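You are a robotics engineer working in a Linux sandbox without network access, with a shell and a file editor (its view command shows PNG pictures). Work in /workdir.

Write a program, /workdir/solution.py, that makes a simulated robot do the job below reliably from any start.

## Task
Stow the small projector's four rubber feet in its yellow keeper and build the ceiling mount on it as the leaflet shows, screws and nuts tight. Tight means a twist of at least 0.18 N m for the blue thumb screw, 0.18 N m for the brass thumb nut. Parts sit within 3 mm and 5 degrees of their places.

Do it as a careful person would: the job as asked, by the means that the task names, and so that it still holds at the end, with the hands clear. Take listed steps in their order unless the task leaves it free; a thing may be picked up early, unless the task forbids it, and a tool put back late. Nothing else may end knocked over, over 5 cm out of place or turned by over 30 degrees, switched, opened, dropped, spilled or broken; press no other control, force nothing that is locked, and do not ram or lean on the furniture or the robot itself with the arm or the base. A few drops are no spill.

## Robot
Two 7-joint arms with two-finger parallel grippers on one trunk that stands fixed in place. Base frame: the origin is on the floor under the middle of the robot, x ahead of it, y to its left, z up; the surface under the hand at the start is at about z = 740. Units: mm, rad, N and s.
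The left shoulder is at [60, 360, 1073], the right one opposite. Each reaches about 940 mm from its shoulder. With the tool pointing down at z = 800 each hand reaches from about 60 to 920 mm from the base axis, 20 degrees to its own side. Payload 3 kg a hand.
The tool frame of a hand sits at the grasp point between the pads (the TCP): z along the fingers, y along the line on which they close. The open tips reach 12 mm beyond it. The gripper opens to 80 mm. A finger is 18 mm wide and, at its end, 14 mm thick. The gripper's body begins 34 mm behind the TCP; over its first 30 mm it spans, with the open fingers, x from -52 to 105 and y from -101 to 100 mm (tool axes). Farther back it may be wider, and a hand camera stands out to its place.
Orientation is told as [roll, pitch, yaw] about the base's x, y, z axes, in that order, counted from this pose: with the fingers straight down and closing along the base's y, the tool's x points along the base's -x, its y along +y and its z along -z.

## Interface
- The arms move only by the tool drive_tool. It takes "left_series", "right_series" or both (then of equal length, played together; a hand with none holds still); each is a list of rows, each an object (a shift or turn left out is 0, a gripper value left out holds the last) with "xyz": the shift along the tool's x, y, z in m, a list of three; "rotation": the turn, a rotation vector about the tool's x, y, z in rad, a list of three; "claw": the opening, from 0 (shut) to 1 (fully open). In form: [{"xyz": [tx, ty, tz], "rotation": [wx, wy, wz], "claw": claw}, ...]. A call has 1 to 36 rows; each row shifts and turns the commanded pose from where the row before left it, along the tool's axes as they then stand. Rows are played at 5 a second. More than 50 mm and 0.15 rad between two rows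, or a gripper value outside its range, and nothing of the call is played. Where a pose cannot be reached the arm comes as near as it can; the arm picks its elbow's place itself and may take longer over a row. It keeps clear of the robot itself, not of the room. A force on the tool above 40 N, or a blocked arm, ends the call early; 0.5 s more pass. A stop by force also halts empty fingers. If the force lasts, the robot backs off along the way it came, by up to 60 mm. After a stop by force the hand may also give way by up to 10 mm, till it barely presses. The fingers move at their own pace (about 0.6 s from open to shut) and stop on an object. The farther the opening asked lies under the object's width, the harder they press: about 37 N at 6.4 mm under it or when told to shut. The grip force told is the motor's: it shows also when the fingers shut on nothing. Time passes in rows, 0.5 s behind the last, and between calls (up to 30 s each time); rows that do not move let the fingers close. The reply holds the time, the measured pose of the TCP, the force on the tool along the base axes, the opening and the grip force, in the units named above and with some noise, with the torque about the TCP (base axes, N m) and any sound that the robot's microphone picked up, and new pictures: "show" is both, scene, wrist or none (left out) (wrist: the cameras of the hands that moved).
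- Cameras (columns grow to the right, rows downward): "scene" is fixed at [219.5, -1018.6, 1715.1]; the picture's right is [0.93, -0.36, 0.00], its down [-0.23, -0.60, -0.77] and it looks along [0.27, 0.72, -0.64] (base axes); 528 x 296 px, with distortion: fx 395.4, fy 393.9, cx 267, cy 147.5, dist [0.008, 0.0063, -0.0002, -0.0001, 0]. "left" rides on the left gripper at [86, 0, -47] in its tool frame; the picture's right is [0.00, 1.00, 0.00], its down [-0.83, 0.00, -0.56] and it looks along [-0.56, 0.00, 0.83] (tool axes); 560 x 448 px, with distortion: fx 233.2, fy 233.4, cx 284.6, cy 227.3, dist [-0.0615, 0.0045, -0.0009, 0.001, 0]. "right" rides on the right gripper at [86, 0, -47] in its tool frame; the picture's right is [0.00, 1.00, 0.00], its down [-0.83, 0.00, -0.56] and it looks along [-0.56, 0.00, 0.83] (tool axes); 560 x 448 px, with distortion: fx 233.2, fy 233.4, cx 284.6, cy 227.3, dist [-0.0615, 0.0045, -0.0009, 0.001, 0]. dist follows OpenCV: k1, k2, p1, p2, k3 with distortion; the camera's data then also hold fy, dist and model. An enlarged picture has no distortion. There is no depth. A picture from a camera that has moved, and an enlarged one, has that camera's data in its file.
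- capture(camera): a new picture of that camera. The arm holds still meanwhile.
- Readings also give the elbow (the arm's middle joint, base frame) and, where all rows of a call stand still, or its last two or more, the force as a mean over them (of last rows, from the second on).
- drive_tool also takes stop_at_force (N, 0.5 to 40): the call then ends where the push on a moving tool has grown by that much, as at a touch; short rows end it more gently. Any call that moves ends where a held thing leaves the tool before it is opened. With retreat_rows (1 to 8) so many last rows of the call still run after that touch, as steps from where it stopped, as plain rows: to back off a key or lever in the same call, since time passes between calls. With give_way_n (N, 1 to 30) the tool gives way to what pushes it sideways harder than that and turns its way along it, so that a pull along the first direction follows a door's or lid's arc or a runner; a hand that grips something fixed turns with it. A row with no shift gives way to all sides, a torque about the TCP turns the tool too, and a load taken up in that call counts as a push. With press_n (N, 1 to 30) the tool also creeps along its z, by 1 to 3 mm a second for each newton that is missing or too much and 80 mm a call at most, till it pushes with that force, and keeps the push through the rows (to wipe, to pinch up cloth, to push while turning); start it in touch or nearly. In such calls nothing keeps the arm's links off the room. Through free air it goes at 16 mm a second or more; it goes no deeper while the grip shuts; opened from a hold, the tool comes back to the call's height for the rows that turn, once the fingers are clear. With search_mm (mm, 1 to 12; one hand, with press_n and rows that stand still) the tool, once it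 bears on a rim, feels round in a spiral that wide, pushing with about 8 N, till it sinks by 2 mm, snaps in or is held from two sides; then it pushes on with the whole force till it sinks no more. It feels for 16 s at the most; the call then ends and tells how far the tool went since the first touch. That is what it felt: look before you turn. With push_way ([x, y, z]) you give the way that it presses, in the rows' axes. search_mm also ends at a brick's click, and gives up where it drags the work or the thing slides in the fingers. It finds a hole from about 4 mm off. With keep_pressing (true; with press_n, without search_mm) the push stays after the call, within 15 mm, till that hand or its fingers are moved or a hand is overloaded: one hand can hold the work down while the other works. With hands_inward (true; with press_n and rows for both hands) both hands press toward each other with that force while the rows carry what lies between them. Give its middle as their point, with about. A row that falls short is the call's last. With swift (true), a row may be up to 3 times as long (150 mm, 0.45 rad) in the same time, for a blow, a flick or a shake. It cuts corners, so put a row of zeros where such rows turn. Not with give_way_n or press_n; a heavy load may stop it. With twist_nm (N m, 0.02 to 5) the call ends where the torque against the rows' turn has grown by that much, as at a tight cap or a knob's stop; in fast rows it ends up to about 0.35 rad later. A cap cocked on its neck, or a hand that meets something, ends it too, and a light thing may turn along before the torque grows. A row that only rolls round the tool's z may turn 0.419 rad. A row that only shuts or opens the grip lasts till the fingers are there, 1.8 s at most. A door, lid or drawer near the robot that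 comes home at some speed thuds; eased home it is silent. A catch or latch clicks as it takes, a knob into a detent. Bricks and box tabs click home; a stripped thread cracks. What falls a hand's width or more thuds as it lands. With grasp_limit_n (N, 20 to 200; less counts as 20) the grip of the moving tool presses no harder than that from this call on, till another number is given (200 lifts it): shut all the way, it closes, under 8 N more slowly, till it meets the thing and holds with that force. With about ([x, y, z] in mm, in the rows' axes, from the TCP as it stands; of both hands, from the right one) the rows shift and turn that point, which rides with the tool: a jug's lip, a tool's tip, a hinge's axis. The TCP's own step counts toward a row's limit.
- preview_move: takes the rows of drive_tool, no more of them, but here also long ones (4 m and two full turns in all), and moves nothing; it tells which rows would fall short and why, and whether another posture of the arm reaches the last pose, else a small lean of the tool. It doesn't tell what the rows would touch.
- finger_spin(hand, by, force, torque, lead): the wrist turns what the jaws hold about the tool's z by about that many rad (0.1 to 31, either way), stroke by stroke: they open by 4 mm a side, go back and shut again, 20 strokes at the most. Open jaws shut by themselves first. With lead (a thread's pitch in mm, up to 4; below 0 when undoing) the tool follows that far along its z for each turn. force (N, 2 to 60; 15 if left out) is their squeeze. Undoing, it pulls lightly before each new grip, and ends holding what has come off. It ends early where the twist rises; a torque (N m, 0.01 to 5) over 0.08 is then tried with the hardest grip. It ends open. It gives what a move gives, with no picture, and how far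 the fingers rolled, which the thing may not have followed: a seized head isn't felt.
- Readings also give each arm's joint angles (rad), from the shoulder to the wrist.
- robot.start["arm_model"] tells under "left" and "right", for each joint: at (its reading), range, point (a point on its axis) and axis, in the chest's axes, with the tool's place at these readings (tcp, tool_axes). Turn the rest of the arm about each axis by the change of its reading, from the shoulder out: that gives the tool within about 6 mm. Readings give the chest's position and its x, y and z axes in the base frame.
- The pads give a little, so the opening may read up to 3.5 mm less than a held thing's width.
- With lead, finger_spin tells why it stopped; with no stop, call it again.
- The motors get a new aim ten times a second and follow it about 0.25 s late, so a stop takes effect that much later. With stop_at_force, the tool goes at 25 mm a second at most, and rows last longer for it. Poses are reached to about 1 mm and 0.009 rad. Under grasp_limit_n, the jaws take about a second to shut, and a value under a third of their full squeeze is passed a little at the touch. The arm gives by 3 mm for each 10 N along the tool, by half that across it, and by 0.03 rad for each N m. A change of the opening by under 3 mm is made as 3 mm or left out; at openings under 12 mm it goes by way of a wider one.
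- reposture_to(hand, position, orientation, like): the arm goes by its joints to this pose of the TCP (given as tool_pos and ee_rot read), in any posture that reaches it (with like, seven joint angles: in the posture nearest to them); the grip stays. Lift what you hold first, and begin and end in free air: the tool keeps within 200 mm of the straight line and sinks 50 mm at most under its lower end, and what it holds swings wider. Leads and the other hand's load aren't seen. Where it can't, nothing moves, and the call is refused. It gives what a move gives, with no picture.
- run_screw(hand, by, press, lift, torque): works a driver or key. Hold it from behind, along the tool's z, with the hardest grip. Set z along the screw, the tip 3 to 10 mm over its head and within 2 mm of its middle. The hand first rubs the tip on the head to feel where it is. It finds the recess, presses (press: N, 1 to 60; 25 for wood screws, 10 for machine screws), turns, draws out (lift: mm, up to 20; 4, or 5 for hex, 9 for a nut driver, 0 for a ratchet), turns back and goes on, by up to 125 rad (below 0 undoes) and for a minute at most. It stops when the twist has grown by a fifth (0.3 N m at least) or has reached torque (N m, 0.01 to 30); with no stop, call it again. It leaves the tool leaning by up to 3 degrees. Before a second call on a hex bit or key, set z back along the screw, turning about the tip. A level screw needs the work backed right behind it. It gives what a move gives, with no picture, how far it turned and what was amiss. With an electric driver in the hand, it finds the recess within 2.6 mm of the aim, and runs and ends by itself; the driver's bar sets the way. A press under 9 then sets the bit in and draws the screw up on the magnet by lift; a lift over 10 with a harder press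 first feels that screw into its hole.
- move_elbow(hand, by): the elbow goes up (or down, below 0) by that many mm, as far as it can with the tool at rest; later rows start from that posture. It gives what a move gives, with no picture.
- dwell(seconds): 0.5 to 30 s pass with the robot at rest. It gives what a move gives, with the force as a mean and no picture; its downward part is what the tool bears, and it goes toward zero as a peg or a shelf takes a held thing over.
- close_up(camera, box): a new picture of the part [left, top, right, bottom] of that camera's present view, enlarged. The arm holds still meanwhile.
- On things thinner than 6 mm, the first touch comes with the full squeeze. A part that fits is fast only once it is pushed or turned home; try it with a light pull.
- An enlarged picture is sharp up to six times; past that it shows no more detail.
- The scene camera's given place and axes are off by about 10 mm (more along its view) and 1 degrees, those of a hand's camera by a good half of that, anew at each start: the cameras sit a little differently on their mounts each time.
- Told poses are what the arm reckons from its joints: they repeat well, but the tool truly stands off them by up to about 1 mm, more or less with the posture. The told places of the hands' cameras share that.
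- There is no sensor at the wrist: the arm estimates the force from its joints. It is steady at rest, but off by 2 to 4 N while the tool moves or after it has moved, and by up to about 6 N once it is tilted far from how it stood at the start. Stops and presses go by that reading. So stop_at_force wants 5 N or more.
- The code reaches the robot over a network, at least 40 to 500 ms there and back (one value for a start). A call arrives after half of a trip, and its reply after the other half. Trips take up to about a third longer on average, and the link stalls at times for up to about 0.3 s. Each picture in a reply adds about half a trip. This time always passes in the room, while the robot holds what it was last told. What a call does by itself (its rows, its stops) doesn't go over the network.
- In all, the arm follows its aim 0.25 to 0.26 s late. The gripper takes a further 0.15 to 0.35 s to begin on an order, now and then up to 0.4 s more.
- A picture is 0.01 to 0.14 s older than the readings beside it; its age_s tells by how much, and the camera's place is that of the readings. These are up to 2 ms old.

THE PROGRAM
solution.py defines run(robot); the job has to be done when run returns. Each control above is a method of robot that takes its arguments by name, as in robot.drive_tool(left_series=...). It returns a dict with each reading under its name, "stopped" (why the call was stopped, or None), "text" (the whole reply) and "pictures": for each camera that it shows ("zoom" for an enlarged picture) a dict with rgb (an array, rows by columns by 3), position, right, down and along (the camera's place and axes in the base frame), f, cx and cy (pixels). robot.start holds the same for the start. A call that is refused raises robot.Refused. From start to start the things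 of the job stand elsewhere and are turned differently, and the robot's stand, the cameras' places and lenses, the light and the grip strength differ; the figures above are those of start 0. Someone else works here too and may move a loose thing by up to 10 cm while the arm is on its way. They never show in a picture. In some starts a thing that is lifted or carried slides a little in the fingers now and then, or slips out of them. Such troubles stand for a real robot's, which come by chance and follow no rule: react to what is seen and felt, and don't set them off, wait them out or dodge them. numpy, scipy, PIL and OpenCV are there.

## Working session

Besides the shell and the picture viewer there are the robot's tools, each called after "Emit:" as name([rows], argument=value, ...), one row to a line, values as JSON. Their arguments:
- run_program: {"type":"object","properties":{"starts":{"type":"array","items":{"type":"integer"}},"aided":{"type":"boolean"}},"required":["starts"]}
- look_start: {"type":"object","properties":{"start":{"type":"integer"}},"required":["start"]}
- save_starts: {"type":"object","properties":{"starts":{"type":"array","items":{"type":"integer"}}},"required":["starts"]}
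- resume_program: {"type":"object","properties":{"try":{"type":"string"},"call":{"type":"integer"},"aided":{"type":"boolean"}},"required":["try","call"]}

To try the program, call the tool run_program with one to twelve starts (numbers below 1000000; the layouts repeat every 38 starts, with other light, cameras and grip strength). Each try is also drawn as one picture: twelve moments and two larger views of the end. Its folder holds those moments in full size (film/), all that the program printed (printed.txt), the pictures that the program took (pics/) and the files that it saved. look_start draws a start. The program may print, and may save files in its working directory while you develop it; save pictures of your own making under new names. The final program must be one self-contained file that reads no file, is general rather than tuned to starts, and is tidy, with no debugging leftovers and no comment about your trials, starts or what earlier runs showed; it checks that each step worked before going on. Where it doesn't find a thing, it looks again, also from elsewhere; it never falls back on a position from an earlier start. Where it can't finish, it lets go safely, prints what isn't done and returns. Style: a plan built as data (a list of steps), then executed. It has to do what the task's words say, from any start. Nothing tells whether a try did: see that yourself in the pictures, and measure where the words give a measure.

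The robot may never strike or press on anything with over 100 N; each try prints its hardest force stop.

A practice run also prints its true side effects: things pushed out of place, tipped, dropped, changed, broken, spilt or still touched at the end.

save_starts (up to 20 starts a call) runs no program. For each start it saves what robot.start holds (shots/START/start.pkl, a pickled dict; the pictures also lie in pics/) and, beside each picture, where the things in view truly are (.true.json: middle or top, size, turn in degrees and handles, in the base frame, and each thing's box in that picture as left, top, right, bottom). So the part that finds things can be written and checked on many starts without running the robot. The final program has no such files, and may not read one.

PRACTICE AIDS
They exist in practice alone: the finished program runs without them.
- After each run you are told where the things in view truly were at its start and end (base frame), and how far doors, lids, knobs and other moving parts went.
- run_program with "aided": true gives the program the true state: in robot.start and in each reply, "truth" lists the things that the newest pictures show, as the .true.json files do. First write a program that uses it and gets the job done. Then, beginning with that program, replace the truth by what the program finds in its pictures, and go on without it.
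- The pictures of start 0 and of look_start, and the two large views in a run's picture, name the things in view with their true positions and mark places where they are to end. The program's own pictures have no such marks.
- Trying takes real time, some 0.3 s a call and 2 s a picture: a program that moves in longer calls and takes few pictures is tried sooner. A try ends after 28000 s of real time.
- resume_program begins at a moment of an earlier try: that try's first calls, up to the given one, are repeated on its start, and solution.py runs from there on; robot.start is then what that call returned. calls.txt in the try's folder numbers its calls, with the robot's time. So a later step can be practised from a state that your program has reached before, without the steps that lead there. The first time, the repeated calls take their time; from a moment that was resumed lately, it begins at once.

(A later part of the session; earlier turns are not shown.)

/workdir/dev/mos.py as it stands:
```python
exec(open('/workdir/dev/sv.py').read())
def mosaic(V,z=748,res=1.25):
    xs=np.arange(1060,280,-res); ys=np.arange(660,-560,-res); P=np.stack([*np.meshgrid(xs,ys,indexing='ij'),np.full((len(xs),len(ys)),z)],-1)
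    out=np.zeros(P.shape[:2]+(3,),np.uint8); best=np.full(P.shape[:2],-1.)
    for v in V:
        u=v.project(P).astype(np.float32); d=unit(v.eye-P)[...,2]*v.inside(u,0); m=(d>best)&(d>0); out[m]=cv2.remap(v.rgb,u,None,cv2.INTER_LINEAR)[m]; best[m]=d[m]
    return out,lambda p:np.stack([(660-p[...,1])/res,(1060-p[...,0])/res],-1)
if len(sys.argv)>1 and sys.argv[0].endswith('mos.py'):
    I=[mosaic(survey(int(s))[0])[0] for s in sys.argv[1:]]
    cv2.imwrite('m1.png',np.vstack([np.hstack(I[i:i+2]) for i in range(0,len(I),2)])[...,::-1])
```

```bash
cd /workdir && cat src/h_planner.py src/j_scout.py
```

```text
# ----------------------------------------------------------------------------------------------- planner

HOVER, LIFT = 70.0, 30.0
Site = namedtuple('Site', 'pose way depth marks square')  # where a thing goes, how it goes in and what has to be seen
Transfer = namedtuple('Transfer', 'hand grip source site final')


class Planner:
    """Finds grips, stops on the way and paths that are within reach and clear of the scene."""

    def __init__(self, scene, hands):
        self.scene, self.hands = scene, hands
        self.random = np.random.default_rng(1)

    def chances(self, kind, poses, solids, roll=0.6):
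        """The cost (hands x poses x grips) of having the jaws round a thing at each of some poses."""
        tools = (poses[:, None] @ np.array([grip.tool for grip in kind.grips])).reshape(-1, 4, 4)
        lean, rolled = np.arccos(np.clip(-tools[:, 2, 2], -1, 1)), np.abs(tools[:, 2, 1])
        cost = np.tile([grip.cost for grip in kind.grips], len(poses)) + 0.6 * lean ** 2 + 4 * rolled ** 2
        opened, shut = (np.array([finger_balls(grip.width + play) for grip in kind.grips]) for play in (JAW_PLAY, 0))
        live = np.flatnonzero((lean < 1.62) & (rolled < roll))
        for spheres, least, easy in ((PALM[::9], 4, 4), (PALM, 4, 16), (opened, 0.7, 3), (shut, 0.7, 2)):
            room = solids.room(carried(tools[live], spheres if spheres.ndim == 2 else spheres[live % len(spheres)]), easy)
            cost[live] += 1.5 * ((easy - room) / easy) ** 2
            live = live[room >= least]
        costs = np.full((2, len(tools)), np.inf)
        for k, hand in enumerate(self.hands):
            joints, strain = hand.arm.postures(tools[live])
            reached = np.isfinite(strain)
            room = solids.room(hand.arm.balls(joints[reached]), 10)
            costs[k, live[reached]] = np.where(room >= 10, cost[live[reached]] + strain[reached], np.inf)
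        return costs.reshape(2, len(poses), -1)

    def stops(self, thing, solids):
        """Poses on the table and on the projector where a thing can be set down to be gripped anew."""
        kind, scene = thing.kind, self.scene
        spots = np.c_[scene.free, np.full(len(scene.free), scene.table + 15)]
        room = Solids(solids.poses[1:], solids.sizes[1:]).distance(spots)
        merit = np.minimum(room, 110 + kind.radius) - 0.08 * np.hypot(spots[:, 0] - 520, spots[:, 1])
        places = []
        while len(places) < 7 and merit.max(initial=-np.inf) > -np.inf:
            best = spots[merit.argmax()]
            merit[np.linalg.norm(spots - best, axis=1) < 90] = -np.inf
            places += [(shift(best[0], best[1], scene.table), kind.rests)]
        if kind in (NUT, SPACER, FOOT, POST, DISC):
            tops = [(0, 0, PLATEAU)] + [(x, 86, DECK) for x in (-45, 0, 45) if kind.round] + [
                (x, 0, DECK) for x in (-110, 110) if kind.round]
            places += [(scene.projector.pose @ shift(*top), kind.rests[:1]) for top in tops]
        found = []
        for place, rests in places:
            for rest in rests:
                count = 1 if kind.round and rest[2, 2] > 0.99 else 6 if kind is DISC else 12
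                found += [place @ turn(Z, k * np.pi / 6) @ rest for k in range(count)]
        found = np.reshape(found, (-1, 4, 4))
        return found[solids.room(carried(shift(z=7) @ found, kind.balls), 6) >= 6]

    def choose(self, things, site, noise=0.0):
        """The best way to begin bringing one of the things to a site (or just elsewhere, without one)."""
        found = []
        for staged in (False, True):
            for thing in things:
                solids = self.scene.solids(thing)
                ways = self.routes(thing, site, solids, self.stops(thing, solids) if staged else [], noise)
                found += islice((way for way in ways if self.works(*way[1:])), 1)
                if staged and found and min(cost for cost, _, _ in found) < 9:
                    break
            if found and min(cost for cost, _, _ in found) < 5 and not noise:
                break
        if not found:
            raise Blocked(f'no way is found to move the {things[0].kind.name}')
        return min(found, key=lambda way: way[0])[1:]

    def works(self, thing, transfer):
        """Whether the hand can come up to both ends of a transfer."""
        hand = transfer.hand
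        try:
            if hand.load is not thing:
                self.hover(hand, transfer.source @ transfer.grip.tool, thing, transfer.grip.width)
            self.outlook(transfer, thing, hand.hold if hand.load is thing else inverse(transfer.grip.tool))
        except Blocked:
            return False
        return True

    def routes(self, thing, site, solids, stops, noise):
        """First legs, with the cost of the whole route, from a thing's pose by way of the stops to the site."""
        kind = thing.kind
        ends = [thing.pose] + ([site.pose] if site else [])
        nodes = []
        for poses, turns, roll in ((ends, kind.turns, 0.6), (stops, kind.turns[::2 if kind.round else 1], 0.4)):
            if len(poses):
                poses = np.array(poses)[:, None] @ turns
                costs = self.chances(kind, poses.reshape(-1, 4, 4), solids, roll)
                nodes += zip(poses, np.split(costs + noise * self.random.random(costs.shape), len(poses), 1))
        if site and site.square:
            nodes[1][1][..., [not grip.square for grip in kind.grips]] = np.inf
        for k, hand in enumerate(self.hands):
            if hand.load is thing:
                nodes[0][1][:] = np.inf
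                nodes[0][1][k, 0, [grip is hand.grip for grip in kind.grips]] = 0
        best = np.array([costs.min(1).ravel() for _, costs in nodes])
        to_go = np.full(len(nodes), np.inf if site else 0.0)
        to_go[0] = np.inf
        if site:
            to_go[1] = 0.0
            for _ in range(3):
                onward = (best[1:] + to_go[1:, None]).min(0)
                to_go[2:] = (best[2:] + onward).min(1) + 3.0
        covered = solids.room(carried(frame(np.outer([0.3, 0.6, 1], LIFT * Z)) @ thing.pose, kind.balls), 0).min() < -1
        total = best[0] + best + to_go[:, None] + 6 * covered
        for node, choice in zip(*np.unravel_index(np.argsort(total, axis=None)[:40], total.shape)):
            if np.isfinite(total[node, choice]):
                k, g = divmod(choice, len(kind.grips))
                source, target = (poses[costs[k, :, g].argmin()] for poses, costs in (nodes[0], nodes[node]))
                final = bool(site) and node == 1
                end = site._replace(pose=target) if final else Site(target, -Z, 2.0, [], False)
                yield total[node, choice], thing, Transfer(self.hands[k], kind.grips[g], source, end, final)

    def from_above(self, thing, noise=0.0):
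        """The hand, the grip and the thing's pose for working on a seated thing along its axis."""
        kind, poses = thing.kind, thing.pose @ thing.kind.turns
        costs = self.chances(kind, poses, self.scene.solids(thing))
        costs = costs + [0 if grip.square else np.inf for grip in kind.grips] + noise * self.random.random(costs.shape)
        costs += np.array([np.linalg.norm(hand.pose[:3, 3] - thing.middle) / 300 for hand in self.hands])[:, None, None]
        if not np.isfinite(costs.min()):
            raise Blocked(f'the {kind.name} cannot be reached from above')
        k, variant, g = np.unravel_index(costs.argmin(), costs.shape)
        return self.hands[k], kind.grips[g], poses[variant]

    def room(self, hand, joints, solids, gap, load=None, most=30.0):
        """The narrowest gap to the scene for each posture of an arm, with a load (kind and hold) if it has one."""
        tools = hand.arm.tool(joints)
        spheres = [carried(tools, np.vstack([PALM, finger_balls(gap)])), hand.arm.balls(joints)]
        if load:
            spheres.append(carried(tools @ load[1], load[0].balls))
        return solids.room(np.hstack(spheres), most)

    def follow(self, hand, joints, poses):
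        """Postures near the given one for some poses, or None where one is out of reach."""
        found, cost = hand.arm.postures(np.array(poses), joints, 2.0)
        return found if np.isfinite(cost).all() and np.abs(found - joints).max() < 1.3 else None

    def paths(self, hand, goal):
        """Lists of postures, the simplest first, that lead the hand to the goal posture with room to spare."""
        solids = self.scene.solids(hand.load) + self.scene.unknown
        load = hand.load and (hand.load.kind, hand.hold)
        start = hand.joints
        ends = self.room(hand, np.array([start, goal]), solids, hand.gap, load)

        def raised(joints, height):
            pose = hand.arm.tool(joints)
            rise = self.scene.table + height - pose[2, 3]
            if rise < 25:
                return []
            inward = unit((hand.arm.shoulder - pose[:3, 3]) * [1, 1, 0])
            found, cost = hand.arm.postures(frame(rise * Z + inward * [[0], [0.3 * rise], [rise]]) @ pose, joints, 1.0)
            return list(found[np.isfinite(cost)][:1])

        def ways():
            yield []
            for height in (170, 250, 340):
                up, down = raised(start, height), raised(goal, height)
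                yield from (down, up, up + down)
            middle = np.r_[hand.home[:6], (start[6] + goal[6]) / 2]
            for between_them in (raised((start + goal) / 2, 400), [middle], [np.r_[middle[:6], start[6]], middle]):
                yield up + between_them + down

        narrow = []
        for way in ways():
            way = self.subdivided(hand, [start] + way + [goal])
            joints = np.vstack([np.linspace(a, b, 2 + int(np.abs(b - a).max() / 0.04)) for a, b in zip(way, way[1:])])
            places = hand.arm.tool(joints)[:, :3, 3]
            wanted = np.minimum(25, np.minimum(ends[0] - 1 + 0.25 * np.linalg.norm(places - places[0], axis=1),
                                               ends[1] - 1 + 0.25 * np.linalg.norm(places - places[-1], axis=1)))
            room = self.room(hand, joints, solids, hand.gap, load)
            if (room >= wanted).all():
                yield way[1:]
            elif (room >= np.minimum(wanted, 5)).all():
                narrow.append(way[1:])
        yield from narrow

    def subdivided(self, hand, way):
        """The same path with more postures where the tool would stray far from a straight line."""
        if len(way) > 2:
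            return self.subdivided(hand, way[:2]) + self.subdivided(hand, way[1:])[1:]
        places = hand.arm.tool(np.linspace(*way, 9))[:, :3, 3]
        stray = np.linalg.norm(places - np.linspace(places[0], places[-1], 9), axis=1).max()
        if stray < 150 and places[:, 2].min() > places[[0, -1], 2].min() - 35:
            return way
        return self.subdivided(hand, [way[0], (way[0] + way[1]) / 2, way[1]])

    def hover(self, hand, tool, thing=None, width=0.0):
        """The posture from which the hand goes straight on to a tool pose; with a thing, that line has to be clear."""
        way = self.follow(hand, hand.arm.posture(tool), [tool @ shift(z=-back) for back in np.linspace(HOVER, 10, 5)])
        if way is None or thing and self.room(hand, way, self.scene.solids(thing), width + JAW_PLAY).min() < 0.5:
            raise Blocked('no clear way down')
        return way[0]

    def outlook(self, transfer, thing, hold):
        """A posture near the transfer's site from which the camera sees its marks and the hand goes straight on."""
        hand, site, gap = transfer.hand, transfer.site, transfer.grip.width
        solids = self.scene.solids(thing)
        first = frame(-(site.depth + 8) * site.way) @ site.pose @ inverse(hold)
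        offsets = [(up, back, side) for up in (15, 40, 70) for back in (0, 50, 100) for side in (0, 50, 100)]
        poses = np.array([shift(z=up) @ first @ shift(x=-side, z=-back) for up, back, side in offsets])
        found, cost = hand.arm.postures(poses, hand.arm.posture(site.pose @ inverse(hold)), 1.0)
        cost = cost + np.linalg.norm(poses[:, :3, 3] - first[:3, 3], axis=1) / 40
        for mark in site.marks:
            ring = np.c_[circle(*mark[:2], 8)[::9], np.full(8, mark[2])]
            for k in np.flatnonzero(np.isfinite(cost)):
                camera = poses[k] @ hand.mount
                hiding = hand_solids(gap).moved(poses[k]) + thing.kind.shape.solids.moved(poses[k] @ hold)
                local = apply(inverse(camera), ring)
                seen = (hiding + solids.near(camera[:3, 3], 250)).hits(camera[:3, 3], ring) > 0.9
                cost[k] += 15 * (1 - (seen & (np.abs(local[:, :2]) < local[:, 2:] * [0.95, 0.75]).all(1)).mean())
        for k in np.argsort(cost)[:np.isfinite(cost).sum()]:
            way = self.follow(hand, found[k], [between(poses[k], first, share) for share in (0, 0.25, 0.5, 0.75, 1)])
            if way is not None and (self.room(hand, way, solids, gap, (thing.kind, hold)) > [8, 4, 3, 2, 0]).all():
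                return found[k]
        raise Blocked('no clear way in')

    def viewpoints(self, hand, point, distances, count, avoid):
        """Postures, as unlike as can be, from which the hand's camera faces a point."""
        options = [(yaw, pitch, back) for yaw in range(-180, 180, 30) for pitch in (10, 35, 55) for back in distances]
        facing = frame(axes=DOWN @ hand.mount[:3, :3])
        level = np.arccos(hand.mount[2, 2])
        cameras = np.array([frame(point) @ turn(Z, rad(yaw)) @ turn(Y, level - rad(pitch)) @ facing @ shift(z=-back)
                            for yaw, pitch, back in options])
        joints, cost = hand.arm.postures(cameras @ inverse(hand.mount))
        solids = self.scene.solids(hand.load)
        usable = (cost < 2.5) & (self.room(hand, joints, solids + self.scene.unknown + avoid, 80) > 12)
        hidden = [solids.hits(camera[:3, 3], point[None] + 10 * Z)[0] < 0.9 for camera in cameras]
        traits = np.c_[cameras[:, :3, :3].reshape(-1, 9), np.array(options)[:, 2] / 110]
        merit, cost, chosen = np.where(usable, 9 - cost, -np.inf), np.where(usable, 0.2 * cost + hidden, 0), []
        while len(chosen) < min(count, usable.sum()):
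            chosen.append((merit - cost).argmax())
            merit = np.minimum(merit, np.linalg.norm(traits - traits[chosen[-1]], axis=1))
            merit[chosen[-1]] = -np.inf
        return [joints[k] for k in sorted(chosen, key=lambda k: joints[k, 6])]


# ------------------------------------------------------------------------------------------------- scout

TABLE = 740.0
TALL, LOW = 272.0, 110.0  # the heights of the leaflet and of all else on the table
STATIONS = [(470, 280, 0), (745, 200, 0), (745, 130, 180), (640, 330, -90), (610, 110, 70)]  # x, y outward, degrees
SURE = 0.45  # the share of a model's edges that has to show for a fit to count


class Scout:
    """Moves the hands about, finds the things on the table and keeps track of them."""

    def __init__(self, robot):
        readings = dict(robot.start)
        self.hands = [Hand(robot, side, readings) for side in ('left', 'right')]
        self.scene = Scene(TABLE)
        self.planner = Planner(self.scene, self.hands)
        self.random = np.random.default_rng(0)

    def travel(self, hand, joints):
        """Park the other hand and go to a posture."""
        for other in self.hands:
            if other is not hand and np.abs(other.joints - other.home).max() > 0.5:
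                self.follow_path(other, other.home)
        self.follow_path(hand, joints)

    def follow_path(self, hand, joints, tries=4):
        for way in self.planner.paths(hand, joints):
            start = hand.joints
            try:
                for posture in way:
                    stopped = hand.reposture(posture)
                    if stopped:
                        raise Setback(f'the {hand.side} arm was stopped: {stopped}')
                return
            except Blocked:
                if np.abs(hand.joints - start).max() > 0.02:
                    if tries:
                        return self.follow_path(hand, joints, tries - 1)
                    break
        raise Blocked(f'the {hand.side} arm finds no clear path')

    def visit(self, hand, postures):
        """Yields at each of the postures that there is a clear path to."""
        for joints in postures:
            try:
                self.travel(hand, joints)
            except Blocked:
                continue
            yield

    def tour(self, stray=0.0):
        """Views of the whole table, hand by hand, from stations that stray by some mm and degrees from the usual."""
        views = {}
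        for hand, outward in zip(self.hands, (1, -1)):
            stations = (STATIONS + stray * self.random.uniform(-1, 1, (len(STATIONS), 3))) * [1, outward, outward]
            tools = frame(np.c_[stations[:, :2], np.full(len(stations), TABLE + 310)], rotation(Z, rad(stations[:, 2])) @ DOWN)
            postures, costs = hand.arm.postures(tools)
            postures = sorted(postures[np.isfinite(costs)], key=lambda joints: joints[6])
            views[hand] = [view for _ in self.visit(hand, postures) for view in hand.panorama()]
        return views

    def circle_round(self, hand, point, radius, distances, count):
        """Views of a ball from sides that are as unlike as can be."""
        postures = self.planner.viewpoints(hand, point, distances, count, self.scene.layer(LOW))
        views = []
        for _ in self.visit(hand, postures):
            hand.call('dwell', seconds=0.5)
            views.append(hand.look(point, radius))
        return views

    def survey(self):
        """Find the projector, calibrate both cameras on its keeper, then find all else."""
        scene = self.scene
        for stray in (0, 40, 40):
            scene.unknown = scene.layer(TALL)
            tour = self.tour(stray)
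            views = sum(tour.values(), [])
            pose = find_projector(views, scene, self.random)
            if pose is not None and self.calibrate_on(pose, tour):
                break
        else:
            raise Setback('the projector was not found')
        map_table(views, scene)
        scene.things += [Thing(FOOT, scene.projector.pose @ shift(x, y, SOCKET_FLOOR)) for x, y in SOCKETS]
        hints = {kind: self.collect(kind, views, REGION) for kind in STOCK}
        if not scene.missing(LEAFLET):
            scene.unknown = Solids()
        for kind in STOCK:
            self.search(kind, hints[kind], tours=1 if kind.grips else 0)
        scene.unknown = Solids()

    def calibrate_on(self, pose, tour):
        """Correct the cameras' mounts and the tour's views, given the projector's rough pose; tells if it worked."""
        scene = self.scene
        behind = min(PROJECTOR.shape.solids.moved(pose).bounds()[1][:, 0].max(), 800)
        scene.unknown = scene.layer(LOW) + scene.layer(TALL, behind)
        poses = []
        for hand in self.hands[::-1]:
            views = self.circle_round(hand, apply(pose, KEEPER.middle), 85, (190, 320), 7)
            correction, found, agreed = calibrate(KEEPER.shape, pose, views) if len(views) > 3 else (None, None, 0)
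            if agreed < 4:
                return False
            hand.mount = hand.mount @ correction
            for view in tour[hand]:
                view.pose = view.pose @ correction
            poses.append(found)
        pose = between(*poses, 0.5)
        scene.table = pose[2, 3]
        scene.things = [Thing(PROJECTOR, frame(pose[:3, 3], rotation(Z, heading(pose))))]
        return True

    def collect(self, kind, views, region):
        """Add the missing things of a kind that the views show; gives the places where one may be but isn't sure."""
        scene, hints = self.scene, []
        if scene.missing(kind) and views:
            for merit, thing in find(kind, scene.missing(kind), views, scene, region, self.random):
                if merit > kind.proof and scene.missing(kind):
                    scene.things.append(thing)
                else:
                    hints.append(thing.middle)
        return hints

    def look_about(self, kind, point, radius):
        """Look for the missing things of a kind round a point."""
        hand = min(self.hands, key=lambda each: np.linalg.norm(point - each.arm.shoulder) + 400 * bool(each.load))
        radius = radius + kind.radius
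        views = self.circle_round(hand, point, radius, (np.clip(2.2 * radius, 220, 340),), 4)
        return self.collect(kind, views, point[:2] + [[-radius], [radius]])

    def search(self, kind, hints, tours=2):
        """Look closely at the hinted places, then all over the table, until nothing of a kind is missing."""
        for left in range(tours, -1, -1):
            for point in hints[:3]:
                if self.scene.missing(kind):
                    self.look_about(kind, point, 40)
            if not self.scene.missing(kind) or not left:
                return
            hints = self.collect(kind, sum(self.tour(40).values(), []), REGION)

    def refind(self, thing):
        """Look for a thing that is no longer where it was thought to be."""
        self.scene.things.remove(thing)
        point = np.r_[thing.middle[:2], min(thing.middle[2], self.scene.table + 50)]
        self.search(thing.kind, self.look_about(thing.kind, point, 115))

    def refit(self, thing, views, search=4.0, spread=(3, 3, 0.7, 0.03, 0.03, 0.05), axes=np.eye(3)):
        """Measure a thing anew near where it is thought to be; tells whether it was there."""
        views = [view for view in views if view]
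        blockers = self.scene.solids(thing)
        found = fit(thing.kind.shape, thing.pose, views, spread, blockers, 0.0, 1.2, axes=axes)
        if search and found.support < 0.8:
            found = max(found, fit(thing.kind.shape, thing.pose, views, spread, blockers, search, 1.0, axes=axes), key=evidence)
        if found.support < SURE or found.count < 15:
            return False
        self.scene.place(thing, found.pose)
        return True
```

```bash
cd /workdir && cat src/k_work.py dev/h.py dev/build.sh dev/ck.py dev/from.sh dev/log.sh dev/upto.py dev/env.py
```

```text
# -------------------------------------------------------------------------------------------------- work

TIGHT = 0.25  # N m


class Lost(Setback):
    """A thing is not where it was thought to be."""

    def __init__(self, thing, text='is not seen where it should be'):
        super().__init__(f'the {thing.kind.name} {text}')
        self.thing = thing


class Worker(Scout):
    """Carries out steps: picks, puts, presses and screws, and checks each result."""

    def carry_out(self, step):
        """Go on with a step, thinking it over after each setback, until it is done."""
        setbacks, lost = 0, None
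        for _ in range(30):
            try:
                if lost:
                    thing, lost = lost, None
                    self.refind(thing)
                thing = self.anchor(step)
                if thing is None:
                    self.bring(step, setbacks)
                elif not thing.fast:
                    self.fasten(thing, setbacks)
                else:
                    return
            except Setback as setback:
                print(f'{step.text}: {setback}')
                setbacks, lost = setbacks + 1, self.dropped() or getattr(setback, 'thing', None)
                if setbacks > 12:
                    break
        raise Setback('it went wrong too often')

    def dropped(self):
        """The thing that has left the jaws unasked, if one has."""
        for hand in self.hands:
            if hand.load:
                hand.call('dwell', seconds=0.5)
                if hand.gap < hand.grip.width / 2:
                    thing, hand.load = hand.load, None
                    return thing

    # measuring

    def anchor(self, step):
        """The thing that a step has put in its place (the projector for no step)."""
        return next((thing for thing in self.scene.things if thing.step is step), None) if step else self.scene.projector

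    def marks(self, step):
        """Where the step's marks are now, going by the things that bear them."""
        return np.array([apply(self.anchor(by).pose @ inverse(by.seat if by else np.eye(4)), point)
                         for by, point in step.marks])

    def goal(self, step):
        base, marks = self.scene.projector.pose, self.marks(step)
        planned = apply(base, [point for _, point in step.marks])
        twist = angle_about(Z, planned[-1] - planned[0], marks[-1] - marks[0]) if len(marks) > 1 else 0.0
        return frame(marks.mean(0)) @ turn(Z, twist) @ frame(-planned.mean(0)) @ base @ step.seat

    def way(self, step):
        return self.scene.projector.pose[:3, :3] @ step.way

    def measure_site(self, hand, step):
        """Measure the things that the step's part goes into or onto."""
        for thing in {self.anchor(by): None for by, _ in step.marks}:
            marks = self.marks(step)[[self.anchor(by) is thing for by, _ in step.marks]]
            view = hand.look(marks.mean(0), 14 if thing.kind is SPACER else 40 if thing.kind is DISC else 26)
            if not self.refit(thing, [view], 3.0, (1.5, 1.5, 0.5, 0.0005, 0.0005, 0.01 if thing.kind is DISC else 0.002)):
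                raise Setback(f'the {thing.kind.name} is not seen where it should be')

    def check_hold(self, hand):
        """Make sure that the load is still in the jaws, and measure how it lies there."""
        thing = hand.load
        if hand.gap < hand.grip.width / 2:
            raise Setback(f'the {thing.kind.name} is not in the jaws')
        view = hand.look(thing.middle, thing.kind.radius + 4)
        if self.refit(thing, [view], 4.0, (0.8, 0.3, 1.2, 0.015, 0.05, 0.015), hand.pose[:3, :3]):
            hand.hold = inverse(hand.pose) @ thing.pose

    def sight(self, hand, thing, search=5.0):
        if not self.refit(thing, [hand.look(thing.middle, thing.kind.radius + 8)], search):
            raise Lost(thing)

    def check_seat(self, thing, step, most):
        """Make sure that a thing sits at its step's place, standing out by so many mm at the most."""
        goal, way = self.goal(step), self.way(step)
        thing.pose = min(thing.pose @ thing.kind.turns, key=lambda pose: apart(pose, goal)[1])
        off = thing.middle - apply(goal, thing.kind.middle)
        out, aside, angle = -off @ way, np.linalg.norm(np.cross(off, way)), twist_between(thing.kind, thing.pose, goal)
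        print('   seat: out %.2f aside %.2f angle %.1f' % (out, aside, np.degrees(angle)))
        if out > most + 1.8 or aside > 2.8 + 0.1 * most or angle > rad(4.5 + most):
            thing.step = None
            raise Setback(f'the {thing.kind.name} does not sit in its place')
        thing.step = step

    # picking and putting

    def bring(self, step, setbacks):
        """Take a loose part one leg of its way: into its seat, or to a stop where it can be gripped anew."""
        if self.scene.missing(step.kind):
            self.search(step.kind, [])
        loose = [hand.load for hand in self.hands if hand.load] or [t for t in self.scene.all(step.kind) if not t.step]
        if not loose:
            raise Setback(f'no {step.kind.name} is to be found')
        marks = self.marks(step)
        thing, transfer = self.planner.choose(loose, Site(self.goal(step), self.way(step), step.depth, marks, step.square),
                                              0.4 * setbacks)
        hand = transfer.hand
        print(' transfer', hand.side, thing.middle, '->', transfer.site.pose[:3, 3], transfer.final, 'lean',
              np.degrees(np.arccos([-(p @ transfer.grip.tool)[2, 2] for p in (transfer.source, transfer.site.pose)])))
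        if not hand.load:
            self.pick(thing, transfer)
        if transfer.final:
            self.install(step, transfer)
        else:
            self.travel(hand, self.planner.outlook(transfer, thing, hand.hold))
            self.check_hold(hand)
            self.lower(hand, transfer.site.pose, -Z, 2.0)
            self.release(hand)
            self.sight(hand, thing)

    def reach_for(self, thing, hand, grip):
        """Bring the open jaws round a thing."""
        self.travel(hand, self.planner.hover(hand, thing.pose @ grip.tool))
        hand.jaws(grip.width + JAW_PLAY)
        self.sight(hand, thing, 7.0)
        tool = thing.pose @ grip.tool
        lowest = (carried(tool[None], finger_balls(grip.width + JAW_PLAY))[0] @ [0, 0, 1, -1]).min()
        tool = shift(z=max(0, self.scene.table + 1.2 - lowest)) @ tool
        stopped = hand.move(tool @ shift(z=-26), step=25) or hand.move(tool, step=5, stop_at_force=7)
        if stopped and apart(hand.pose, tool)[0] > 2.5:
            hand.move(tool @ shift(z=-HOVER))
            raise Lost(thing, 'or something else was in the way of the fingers')

    def pick(self, thing, transfer):
        hand, grip = transfer.hand, transfer.grip
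        thing.pose = transfer.source
        self.reach_for(thing, hand, grip)
        hand.jaws(0)
        print('   gap', hand.gap)
        if abs(hand.gap - grip.width + 1) > 3.5:
            hand.jaws(max(hand.gap, grip.width) + JAW_PLAY)
            hand.move(hand.pose @ shift(z=-HOVER))
            raise Lost(thing, 'was not between the jaws as planned')
        hold = inverse(hand.pose) @ thing.pose
        hold[1, 3] = inverse(grip.tool)[1, 3]
        hand.load, hand.grip, hand.hold = thing, grip, hold
        stopped = hand.move(shift(z=LIFT) @ hand.pose, step=9, rest=1)
        if stopped:
            raise Setback(f'lifting the {thing.kind.name} was stopped: {stopped}')
        self.check_hold(hand)

    def lower(self, hand, target, way, depth):
        """Take the load along the way until it is at the target or touches; gives the mm that are left."""
        def tool(height):
            return frame(-height * way) @ target @ inverse(hand.hold)

        stopped = hand.move(tool(depth + 8), step=25) or hand.move(tool(depth + 2), step=3)
        if stopped:
            raise Setback(f'the {hand.side} arm was stopped: {stopped}')
        hand.move(tool(-1.0), step=2.5, stop_at_force=7)
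        print('   lowered: off', hand.load.pose[:3, 3] - target[:3, 3], 'F', hand.reading('ft_force'))
        return (target[:3, 3] - hand.load.pose[:3, 3]) @ way

    def install(self, step, transfer):
        """Put the load into its seat, as far as it goes without turning or hard pressing."""
        hand, way = transfer.hand, self.way(step)
        thing, variant = hand.load, inverse(self.goal(step)) @ transfer.site.pose
        self.travel(hand, self.planner.outlook(transfer, thing, hand.hold))
        self.measure_site(hand, step)
        self.check_hold(hand)
        target = frame(-step.tight * way) @ self.goal(step) @ variant
        depth = step.depth - step.tight
        left = self.lower(hand, target, way, depth)
        if left > step.slack:
            hand.press(way, 10, search_mm=3)
            left = (target[:3, 3] - thing.pose[:3, 3]) @ way
            print('   searched: off', thing.pose[:3, 3] - target[:3, 3], 'F', hand.reading('ft_force'))
        if left > step.slack:
            hand.move(frame((left - depth - 12) * way) @ hand.pose, step=6)
            raise Setback(f'the {thing.kind.name} did not go in')
        fast = not step.tight
        if step.pitch and hand.grip.square:
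            fast = self.screw_down(hand, thing, step)
        self.release(hand)
        self.sight(hand, thing)
        self.check_seat(thing, step, 0.0 if fast else step.tight)
        thing.fast = fast

    def release(self, hand):
        hand.load = None
        hand.jaws(hand.grip.width + JAW_PLAY)
        hand.move(hand.pose @ shift(z=-HOVER), step=18, rest=1)

    # fastening

    def fasten(self, thing, setbacks):
        """Press a part home or screw it tight, from straight above."""
        step = thing.step
        thing.pose = frame(thing.middle) @ frame(axes=self.goal(step)[:3, :3]) @ frame(-thing.kind.middle)
        hand, grip, thing.pose = self.planner.from_above(thing, 0.4 * setbacks)
        if step.pitch:
            self.reach_for(thing, hand, grip)
            hand.grip = grip
            fast = self.screw_down(hand, thing, step)
            self.release(hand)
        else:
            fast = self.press_home(thing, hand, grip)
        self.sight(hand, thing)
        self.check_seat(thing, step, 0.0 if fast else step.tight)
        if not fast:
            raise Setback(f'the {thing.kind.name} is not fast yet')
        thing.fast = True

    def press_home(self, thing, hand, grip):
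        tool = thing.pose @ grip.tool
        if hand.pose[2, 2] > -0.999 or np.linalg.norm((hand.pose - tool)[:2, 3]) > 10:
            self.travel(hand, self.planner.hover(hand, tool))
        top = thing.solids.bounds()[1][:, 2].max()
        above = frame(np.r_[thing.middle[:2], top + TIP + 5], hand.pose[:3, :3])
        hand.jaws(0)
        hand.move(above, step=20)
        hand.press(-Z, 30)
        sunk = top + TIP - hand.pose[2, 3]
        print('   pressed: sunk %.2f' % sunk, hand.reading('ft_force'))
        force = hand.reading('ft_force')[2]
        hand.move(above @ shift(z=-40), step=15)
        hand.jaws(grip.width + JAW_PLAY)
        thing.pose = shift(z=self.goal(thing.step)[2, 3] - thing.pose[2, 3]) @ thing.pose
        return force > 26

    def screw_down(self, hand, thing, step):
        """Spin the part between the jaws until the twist rises; tells whether it has."""
        hand.load = None
        start = hand.pose[2, 3]
        for _ in range(4):
            left = step.tight + 1.5 - (start - hand.pose[2, 3])
            if left < 0.1:
                break
            reply = hand.call('finger_spin', hand=hand.side, by=float(min(31, left / step.pitch * 2 * np.pi)), force=15,
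                              torque=TIGHT, lead=step.pitch)
            print('   spin dz %.2f' % (hand.pose[2, 3] - start), hand.reading('ft_force'), hand.gap)
            if 'twist' in reply['text']:
                thing.pose = shift(z=self.goal(step)[2, 3] - thing.pose[2, 3]) @ thing.pose
                return True
        return False


import pickle,time,os,glob,traceback,sys
np.set_printoptions(precision=2,suppress=True,linewidth=170)
LOG=dict(n=0,calls=0,f=0)
KINDS={k.name:k for k in list(globals().values()) if isinstance(k,Kind)}
_print=print; _out=open('log.txt','w')
def print(*a,loud=False):
    _print(*a,file=_out,flush=True)
    if loud: _print(*a,flush=True)
def slim(v): return dict(jpg=cv2.imencode('.jpg',v.rgb,[1,97,cv2.IMWRITE_JPEG_SAMPLING_FACTOR,cv2.IMWRITE_JPEG_SAMPLING_FACTOR_444])[1],f=v.focal,cx=v.centre[0],cy=v.centre[1],pose=v.pose,hand=(v.hand.poses,v.hand.sizes),wood=v.wood)
_refit=Scout.refit; _fit=fit; LAST=[]
def fit(*a,**k):
    r=_fit(*a,**k); LAST.append(r); return r
def refit(self,thing,views,*a,**k):
    old=thing.pose; del LAST[:]; ok=_refit(self,thing,views,*a,**k); LOG['n']+=1; b=self.scene.solids(thing)
    best=max(LAST,key=evidence) if LAST else Fit(old,0,0,0); d=apply(best.pose,thing.kind.middle)-apply(old,thing.kind.middle)
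    print('  fit#%d %s %s sup %s n %d d'%(LOG['n'],thing.kind.name,'ok' if ok else 'FAIL',[round(float(f.support),2) for f in LAST][:4],best.count),d,'rot %.1f'%np.degrees(twist_between(thing.kind,old,best.pose)))
    os.makedirs('fits',exist_ok=True)
    pickle.dump(dict(kind=thing.kind.name,old=old,new=best.pose,views=[slim(v) for v in views if v],blockers=(b.poses,b.sizes),a=a,k=k),open('fits/%d.pkl'%LOG['n'],'wb'))
    return ok
Scout.refit=refit
def dump(sc,plan=()): return dict(table=sc.table,free=sc.free,outline=sc.outline,things=[(t.kind.name,t.pose,t.step and t.step.text,t.fast) for t in sc.things])
_find=find; SEEN={}
def find(kind,count,views,scene,region,random):
    t=time.process_time(); r=_find(kind,count,views,scene,region,random); LOG['f']+=1; os.makedirs('finds',exist_ok=True)
    if id(views[0]) not in SEEN: SEEN[id(views[0])]=(LOG['f'],views[0].rgb[:1,:1],views[0]); pickle.dump([slim(v) for v in views],open('finds/v%d.pkl'%LOG['f'],'wb'))
    pickle.dump(dict(kind=kind.name,count=count,views=SEEN[id(views[0])][0],scene=dump(scene),region=region,found=[(m,t.pose) for m,t in r]),open('finds/%d.pkl'%LOG['f'],'wb'))
    print('  find#%d %s x%d %dv %.0fs'%(LOG['f'],kind.name,count,len(views),time.process_time()-t),' '.join('%.2f(%d,%d,%d %d°)'%(m,*t.middle,np.degrees(np.arccos(np.clip(t.pose[2,2],-1,1)))) for m,t in r[:count+1])); return r
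_cal=calibrate
def calibrate(*a):
    r=_cal(*a); print('  calibrated',len(a[2]),r[2],to_twist(r[0])*[1,1,1,57,57,57],r[1][:3,3],'%.2f'%np.degrees(heading(r[1]))); return r
_call=Hand.call
def call(self,control,**a):
    try: r=_call(self,control,**a); LOG['calls']+=1
    except Setback as e:
        print('   REFUSED after %d'%LOG['calls'],e,self.side,self.joints,'->',np.array(a.get('like',0)),self.pose[:3,3],np.array(a.get('position',0))); raise
    if r.get('stopped'): print('   [%d %s stopped: %s]'%(LOG['calls'],control,str(r['stopped']).replace('the force on the tool changed by as much as was asked','TOUCH')[:45 if 'as much as was asked' in str(r['stopped']) else 200]))
    T=[l for l in r['text'].split('\n') if not l.startswith(('left_','right_','chest','t:','stopped'))]
    if control=='finger_spin' or 'search_mm' in a or 'ound' in ' '.join(T): print('   TEXT[%d]'%LOG['calls'],' | '.join(T)[:500])
    return r
Hand.call=call
def snapshot(w): return dict(readings={k:v for k,v in w.hands[0].readings.items() if k!='pictures'},mounts=[x.mount for x in w.hands],**dump(w.scene),
    loads=[h.load and h.load in w.scene.things and (w.scene.things.index(h.load),[g is h.grip for g in h.load.kind.grips].index(True),h.hold) for h in w.hands])
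_dropped=Worker.dropped
def dropped(self):
    LOG['s']=LOG.get('s',0)+1; pickle.dump(snapshot(self),open('sb%d.pkl'%LOG['s'],'wb')); print('   (sb%d call %d)'%(LOG['s'],LOG['calls'])); return _dropped(self)
Worker.dropped=dropped
def save(w,k):
    h=w.hands[0]; h.call('dwell',seconds=0.5);
    st=dict(k=k,log=dict(LOG),model=h.readings['arm_model'],**snapshot(w)); st['log']['pics']={s:p for s,p in LOG['pics'].items() if s!='scene'}
    pickle.dump(st,open('ck%d.pkl'%k,'wb'))
    print('== checkpoint step',k,'call',LOG['calls'],'t',h.readings['t'],'cpu %.0f'%time.process_time())
def rebuild(sc,st,plan):
    sc.table,sc.free,sc.outline=st['table'],st['free'],st['outline']; sc.things=[]
    for n,p,s,f in st['things']:
        t=Thing(KINDS[n],p); t.step=next((x for x in plan if x.text==s),None); t.fast=f; sc.things.append(t)
def restore(robot,plan):
    if robot.start['t']<1: LOG['pics']=robot.start['pictures']; return Worker(robot),None
    st=pickle.load(open(open('/workdir/dev/from.txt').read().strip(),'rb')); LOG.update(st['log']); robot.start['arm_model']=st['model']; robot.start['pictures']=LOG['pics']; w=Worker(robot)
    for x,m in zip(w.hands,st['mounts']): x.mount=m
    rebuild(w.scene,st,plan); return w,st['k']
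LASTSTEP=99
def run(robot):
    plan=build_plan(); w,k0=restore(robot,plan); k=-1
    try:
        if k0 is None: w.survey(); k0=0; save(w,0)
        for k in range(k0,min(len(plan),LASTSTEP)):
            print('STEP',k,plan[k].text); w.carry_out(plan[k]); save(w,k+1)
        print('DONE',w.hands[0].readings['t'],loud=True)
    except Exception as e: print('ABORT at',k,repr(e),loud=True); print(traceback.format_exc())
#!/bin/bash
cd /workdir; cat src/*.py $(for e in "$@"; do echo dev/$e.py; done) > solution.py; python -c "import ast;ast.parse(open('solution.py').read())" && wc -l solution.py
# offline worker from a run's checkpoint: w,plan=state('016_start0','ck6')
exec(open('/workdir/dev/show.py').read().split("if __name__")[0])
class Fake:
    class Refused(Exception): pass
    def __init__(s,n): s.start=pickle.load(open(f'/workdir/shots/{n%38}/start.pkl','rb'))
def rebuild(sc,st,plan):
    sc.table,sc.free,sc.outline=st['table'],st['free'],st['outline']; sc.things=[]
    for n,p,s,f in st['things']:
        t=Thing(KINDS[n],p); t.step=next((x for x in plan if x.text==s),None); t.fast=f; sc.things.append(t)
def state(run,name):
    d=glob.glob(f'/workdir/runs/{run}*')[0]; st=pickle.load(open(f'{d}/{name}.pkl','rb')); w=Worker(Fake(int(d.split('start')[-1]))); plan=build_plan(); rebuild(w.scene,st,plan)
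    w.hands[0].readings.update(st.get('readings',{}))
    for h,m in zip(w.hands,st['mounts']): h.mount=m
    for h,l in zip(w.hands,st.get('loads',[])):
        if l: h.load=w.scene.things[l[0]]; h.grip=h.load.kind.grips[l[1]]; h.hold=l[2]
    return w,plan
def finds(run,i):
    d=glob.glob(f'/workdir/runs/{run}*')[0]; f=pickle.load(open(f'{d}/finds/{i}.pkl','rb')); V=[]
    for x in pickle.load(open(f'{d}/finds/v{f["views"]}.pkl','rb')): v=fat(x); v.wood=x['wood']; V.append(v)
    sc=Scene(740); rebuild(sc,f['scene'],build_plan()); return KINDS[f['kind']],f['count'],V,sc,f['region'],f['found']
def things(w):
    for t in w.scene.things: print(' ',t.kind.name,t.middle,'tilt %d'%np.degrees(np.arccos(np.clip(t.pose[2,2],-1,1))),t.step and t.step.text or '')
#!/bin/bash
# from.sh RUN K : choose checkpoint for resume_program, prints call no.
d=$(ls -d /workdir/runs/$1*|head -1); echo $d/ck$2.pkl > /workdir/dev/from.txt; grep "checkpoint step $2 " $d/log.txt
#!/bin/bash
# log.sh RUN_DIR_PREFIX FROMSTEP [lines] : compact log
f=$(ls -d /workdir/runs/$1*|head -1)/log.txt
sed -n "/STEP $2 /,\$p" $f | uniq | awk '/REFUSED/{if(r++>0)next} !/REFUSED/{r=0} {print}' | sed 's/thumb //; s/mount //; s/  */ /g; s/\[ /[/g; s/ ok sup//; s/stopped: stopped in/stop/; s/; the com\]/]/' | cut -c1-${W:-200} | head -${3:-80}
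LASTSTEP=15
import glob,pickle,sys,json,os,time
os.environ.setdefault('OPENBLAS_NUM_THREADS','1')
for _f in sorted(glob.glob('/workdir/src/*.py')): exec(compile(open(_f).read(),_f,'exec'))
np.set_printoptions(precision=2,suppress=True,linewidth=170)
def draw(view,items,blockers=None,gamma=0.7,size=None):
    im=(255*(view.rgb/255.)**gamma).astype(np.uint8).copy()
    for k,(sh,po) in enumerate(items):
        p,t=view.edges(sh,po,blockers or Solids(),most=1500)
        for u in view.project(apply(po,p)): cv2.circle(im,tuple(np.round(u*16).astype(int)),12,[(0,255,0),(255,0,255),(0,255,255)][k%3],-1,cv2.LINE_AA,4)
    return im
def sheet(ims,out,cols=3,scale=1.0,rot=True,labels=None):
    w,h=int(560*scale),int(448*scale); o=[]
    for k,m in enumerate(ims):
        m=cv2.resize(m[::-1,::-1] if rot else m,(w,h),interpolation=cv2.INTER_AREA).copy()
        if labels: cv2.putText(m,str(labels[k]),(3,14),0,0.45,(255,255,0),1,cv2.LINE_AA)
        o.append(m)
    while len(o)%cols: o.append(o[0]*0)
    cv2.imwrite(out,np.vstack([np.hstack(o[i:i+cols]) for i in range(0,len(o),cols)])[...,::-1])
def camT(p):
    T=np.eye(4); u,_,v=np.linalg.svd(np.array([p['right'],p['down'],p['along']]).T); T[:3,:3]=u@v; T[:3,3]=p['position']; return T
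```

View /workdir/start0/pics/000_scene.png

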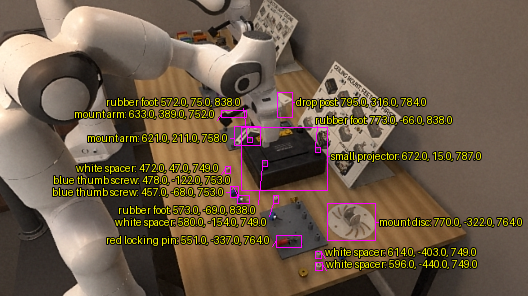

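```bash
cd /workdir && ls runs/017_start1 runs/017_start1/film; cat dev/show.py dev/d1.py dev/sv.py dev/x1.py; ls dev/scenes; W=160 dev/log.sh 017_start1 9 90
```

```text
runs/017_start1:
calls.txt
ck0.pkl
ck1.pkl
ck10.pkl
ck11.pkl
ck12.pkl
ck13.pkl
ck2.pkl
ck3.pkl
ck4.pkl
ck5.pkl
ck6.pkl
ck7.pkl
ck8.pkl
ck9.pkl
film
film.png
finds
fits
log.txt
pics
printed.txt
sb1.pkl
sb10.pkl
sb11.pkl
sb12.pkl
sb13.pkl
sb2.pkl
sb3.pkl
sb4.pkl
sb5.pkl
sb6.pkl
sb7.pkl
sb8.pkl
sb9.pkl
solution.py

runs/017_start1/film:
00_0s.png
01_30s.png
02_71s.png
03_95s.png
04_154s.png
05_195s.png
06_283s.png
07_353s.png
08_435s.png
09_535s.png
10_841s.png
11_1037s.png
# usage: show.py RUN ids... [c=cols s=scale] : overlays (green=new, magenta=old if o=1)
exec(open('/workdir/dev/env.py').read())
KINDS={k.name:k for k in globals().values() if isinstance(k,Kind)}
def fat(d): return View(dict(rgb=cv2.imdecode(d['jpg'],1),f=d['f'],cx=d['cx'],cy=d['cy']),d['pose'],Solids(*d['hand']))
def load(run,i):
    d=pickle.load(open(glob.glob(f'/workdir/runs/{run}*/fits/{i}.pkl')[0],'rb')); d['views']=[fat(v) for v in d['views']]; d['blockers']=Solids(*d['blockers']); d['kind']=KINDS[d['kind']]; return d
if __name__=='__main__' and len(sys.argv)>2:
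    o=dict(c=4,s=.7,o=0,g=.7,n=1); o.update({a[0]:float(a[2:]) for a in sys.argv[2:] if '=' in a}); I=[];L=[]
    for i in sys.argv[2:]:
        if '=' in i: continue
        d=load(sys.argv[1],i)
        for v in d['views'][:4]: I.append(draw(v,[(d['kind'].shape,d['new'])]*int(o['n'])+[(d['kind'].shape,d['old'])]*int(o['o']),d['blockers'],o['g'])); L.append(i)
    sheet(I,'/workdir/m1.png',int(o['c']),o['s'],labels=L)
exec(open('/workdir/dev/mos.py').read().split("if len(sys")[0])
ST=[int(c) for c in os.environ.get('ST','01234')]
for s in map(int,sys.argv[1:]):
    V,P=survey(s,ST); sc=Scene(P[2,3]); sc.things=[Thing(PROJECTOR,P)]+[Thing(FOOT,P@shift(x,y,89)) for x,y in SOCKETS]; T=truth(s); rnd=np.random.default_rng(0); t0=time.time(); print('== start',s)
    map_table(V,sc)
    for kind,n in STOCK.items():
        if kind is FOOT: continue
        t1=time.time(); top=130 if kind in(LEAFLET,POST) else 55
        F=find(kind,n,V,sc,REGION,rnd); sc.things+=[t for m,t in F[:n] if m>float(os.environ.get('TH',0))]
        C=np.array([t['centre'] for t in T if kind.name.split()[-1] in t['name'] and kind.grips]).reshape(-1,3)
        print('  %-11s %.1fs'%(kind.name,time.time()-t1),' '.join(('| ' if i==n else '')+'%.2f(%d°%s)'%(m,np.degrees(np.arccos(t.pose[2,2])),' e%.0f'%np.linalg.norm(C-t.middle,axis=1).min() if len(C) and np.linalg.norm(C-t.middle,axis=1).min()<25 else '') for i,(m,t) in enumerate(F)))
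    pickle.dump((sc.free,sc.outline),open(f'/workdir/dev/scenes/{s}t.pkl','wb')); pickle.dump([(t.kind.name,t.pose) for t in sc.things],open(f'/workdir/dev/scenes/{s}.pkl','wb'))
exec(open('/workdir/dev/show.py').read().split("if __name__")[0])
STARTS=[0,12,1,4,5,9,11,13,15,16,21,24,31,32]
def raw(s): return pickle.load(open(glob.glob(f'/workdir/runs/01[45]_start{s}/survey.pkl')[0],'rb'))
def truth(s): return json.load(open(glob.glob(f'/workdir/shots/{s}/pics/*scene.true.json')[0]))['things']
def survey(s,stations=range(5),cal=True):
    d=raw(s); C=pickle.load(open('/workdir/dev/cal.pkl','rb'))[s]; V=[]; W={}
    for side,p in pickle.load(open(f'/workdir/shots/{s}/start.pkl','rb'))['pictures'].items():
        f=hues(p['rgb']).reshape(-1,3); W[side]=np.median(f[(f[:,0]-f[:,1]>.45)&(f[:,2]>3.9)],0)
    for side,k,tool,v in d['survey']:
        if k in stations:
            v=fat(v); v.side=side; v.station=k; v.wood=W[side]
            if cal: v.pose=v.pose@C[side][0]
            V.append(v)
    return V,between(C['left'][1],C['right'][1],.5)
LASTSTEP=11
def snap(h,p,r=22):
    LOG['p']=LOG.get('p',0)+1; v=h.look(p,r); cv2.imwrite('snap%02d.png'%LOG['p'],v.rgb[::-1,::-1,::-1]); print('   snap',LOG['p'],h.pose[:3,3],h.reading('ft_force'))
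def lower(self,hand,target,way,depth):
    tool=lambda height: frame(-height * way) @ target @ inverse(hand.hold)
    p=target[:3,3]-[0,0,6]
    hand.move(tool(depth + 8), step=25)
    for d in (depth+2,depth-3,depth-9,4,2,0,-1):
        hand.move(tool(d), step=2.5,stop_at_force=7); snap(hand,p)
    hand.jaws(35); snap(hand,p)
    raise SystemError
Worker.lower=lower
0.pkl
0t.pkl
1.pkl
11.pkl
11t.pkl
12.pkl
12t.pkl
13.pkl
13t.pkl
15.pkl
15t.pkl
16.pkl
16t.pkl
1t.pkl
21.pkl
21t.pkl
24.pkl
24t.pkl
31.pkl
31t.pkl
32.pkl
32t.pkl
4.pkl
4t.pkl
5.pkl
5t.pkl
9.pkl
9t.pkl
STEP 9 lay arm 2 on its spacers
 transfer left [661.13 326.6 761.26] -> [636.84 60.02 848.1 ] True lean [11.94 0. ]
 fit#55 arm [0.85] n 447 d [0.22 -0.02 0.58] rot 0.1
 gap 5.0
 fit#56 arm [0.86] n 403 d [-0.16 0.09 0.45] rot 0.4
 fit#57 spacer [0.25, 0.91] n 142 d [0.36 2.4 0.04] rot 0.0
 fit#58 spacer [0.84] n 157 d [-0.63 0.4 0.04] rot 0.0
 fit#59 arm [0.81] n 404 d [0.02 -0.05 -0.07] rot 0.3
 lowered: off [0.17 0.33 -0.18] F [-0.5 1. 3.8]
 fit#60 arm [0.83] n 447 d [-0.26 0.28 0.2 ] rot 0.9
 seat: out 0.14 aside 0.62 angle 0.5
== checkpoint step 10 call 497 t 584.6 cpu 76
STEP 10 screw in screw 1
 transfer right [509.69 -368.04 752.46] -> [710.49 -95.22 847.89] True lean [30.07 60. ]
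 fit#61 screw [0.66, 0.65] n 218 d [-0.33 0.8 0.64] rot 1.2
 gap 24.4
 fit#62 screw [0.49, 0.49] n 234 d [0.27 -0.19 -0.87] rot 1.5
 fit#63 spacer [0.51, 0.51] n 69 d [0.01 -0.59 -0.92] rot 0.0
 fit#64 screw [0.65, 0.65] n 232 d [0.21 -0.36 -0.1 ] rot 1.1
 lowered: off [0.51 -0.51 1.21] F [0.5 0.5 2. ]
 fit#65 screw [0.66, 0.69] n 196 d [-0.21 -0.21 -1.07] rot 0.6
 seat: out 3.34 aside 0.78 angle 0.4
 fit#66 screw [0.57, 0.63] n 118 d [-1.05 1.13 0.4 ] rot 0.5
 TEXT[523] fingers rolled: 18.5 | strokes: 7
 spin dz -2.90 [-1.6 -1.5 -1.7] 38.3
 [524 finger_spin stopped: the twist at the wrist rose to the torque asked for]
 TEXT[524] fingers rolled: 6.789 | strokes: 5
 spin dz -3.10 [-3. -1.4 -0.6] 38.3
 fit#67 screw [0.72, 0.72] n 106 d [-0.55 -0.39 0.17] rot 0.2
 seat: out 0.17 aside 1.30 angle 0.6
== checkpoint step 11 call 528 t 735.1 cpu 77
STEP 11 screw in screw 2
 transfer right [668.72 -276.12 760.62] -> [567.17 -96.36 847.83] True lean [15.34 75. ]
 fit#68 screw [0.61, 0.61] n 280 d [-0.28 0.43 -0.11] rot 0.7
 gap 24.2
 fit#69 screw [0.63, 0.63] n 238 d [-0.16 0.17 0.57] rot 0.4
 REFUSED after 537 reposture_to was refused: it found no way there; nothing moved right [0.1 0.43 -0.04 1.91 0.36 0.87 0.98] -> [-0.27 0.52 0.45 2.05 1.17 1.28 
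 fit#70 spacer [0.12, 0.59] n 46 d [-1.93 -0.56 -0.7 ] rot 0.0
 fit#71 screw [0.71, 0.71] n 238 d [0.01 -0.06 -0.03] rot 0.5
 lowered: off [0.01 -0.26 0.23] F [-2.3 0.2 2.1]
 fit#72 screw [0.78, 0.78] n 158 d [-0.23 -0.1 -0.24] rot 0.5
 seat: out 3.19 aside 0.43 angle 0.3
 fit#73 screw [0.67, 0.66] n 118 d [0.06 0.26 0.42] rot 1.5
 TEXT[556] fingers rolled: 18.85 | strokes: 7
 spin dz -1.00 [-2. -4. -0.6] 38.8
 [557 finger_spin stopped: the twist at the wrist rose to the torque asked for]
 TEXT[557] fingers rolled: 6.475 | strokes: 5
 spin dz -1.20 [-1.5 -3.5 -0.8] 39.4
 fit#74 screw [0.62, 0.62] n 107 d [-0.09 0.38 0.02] rot 1.4
 seat: out 0.02 aside 0.38 angle 0.8
== checkpoint step 12 call 561 t 891.1 cpu 78
STEP 12 screw in screw 3
 transfer right [735.04 -426.58 752.22] -> [564.57 105.57 848.11] True lean [15.69 75. ]
 fit#75 screw [0.66, 0.66] n 164 d [-0.13 0.33 -0.07] rot 0.5
 gap 24.2
 fit#76 screw [0.65, 0.65] n 101 d [-0.53 0.16 0.74] rot 0.3
 fit#77 spacer [0.4, 0.81] n 63 d [-0.3 -1.28 0.2 ] rot 0.0
 fit#78 screw [0.64, 0.64] n 102 d [-0.16 0.23 0.48] rot 1.1
 lowered: off [-0. -0.45 0.34] F [-2.2 -3.1 4.9]
 fit#79 screw [0.65, 0.65] n 134 d [-0.22 0.3 -0.32] rot 1.2
 seat: out 3.22 aside 0.27 angle 1.2
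 fit#80 screw [0.72, 0.72] n 116 d [0.47 -1.47 -0.03] rot 0.5
 TEXT[588] fingers rolled: 18.675 | strokes: 7
 spin dz -3.20 [-3.6 -3.4 -2.1] 38.3
 [589 finger_spin stopped: the twist at the wrist rose to the torque asked for]
 TEXT[589] fingers rolled: 6.789 | strokes: 5
 spin dz -3.60 [-1.5 -1.7 -1. ] 38.3
 fit#81 screw [0.64, 0.64] n 116 d [-0.46 -0.28 0.08] rot 1.2
 seat: out 0.08 aside 1.91 angle 0.8
== checkpoint step 13 call 593 t 1036.8 cpu 79
STEP 13 screw in screw 4
screw in screw 4: no way is found to move the thumb screw
 (sb1 call 593)
screw in screw 4: no way is found to move the thumb screw
 (sb2 call 593)
screw in screw 4: no way is found to move the thumb screw
 (sb3 call 593)
screw in screw 4: no way is found to move the thumb screw
 (sb4 call 593)
screw in screw 4: no way is found to move the thumb screw
 (sb5 call 593)
screw in screw 4: no way is found to move the thumb screw
 (sb6 call 593)
screw in screw 4: no way is found to move the thumb screw
 (sb7 call 593)
screw in screw 4: no way is found to move the thumb screw
 (sb8 call 593)
screw in screw 4: no way is found to move the thumb screw
 (sb9 call 593)
screw in screw 4: no way is found to move the thumb screw
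```

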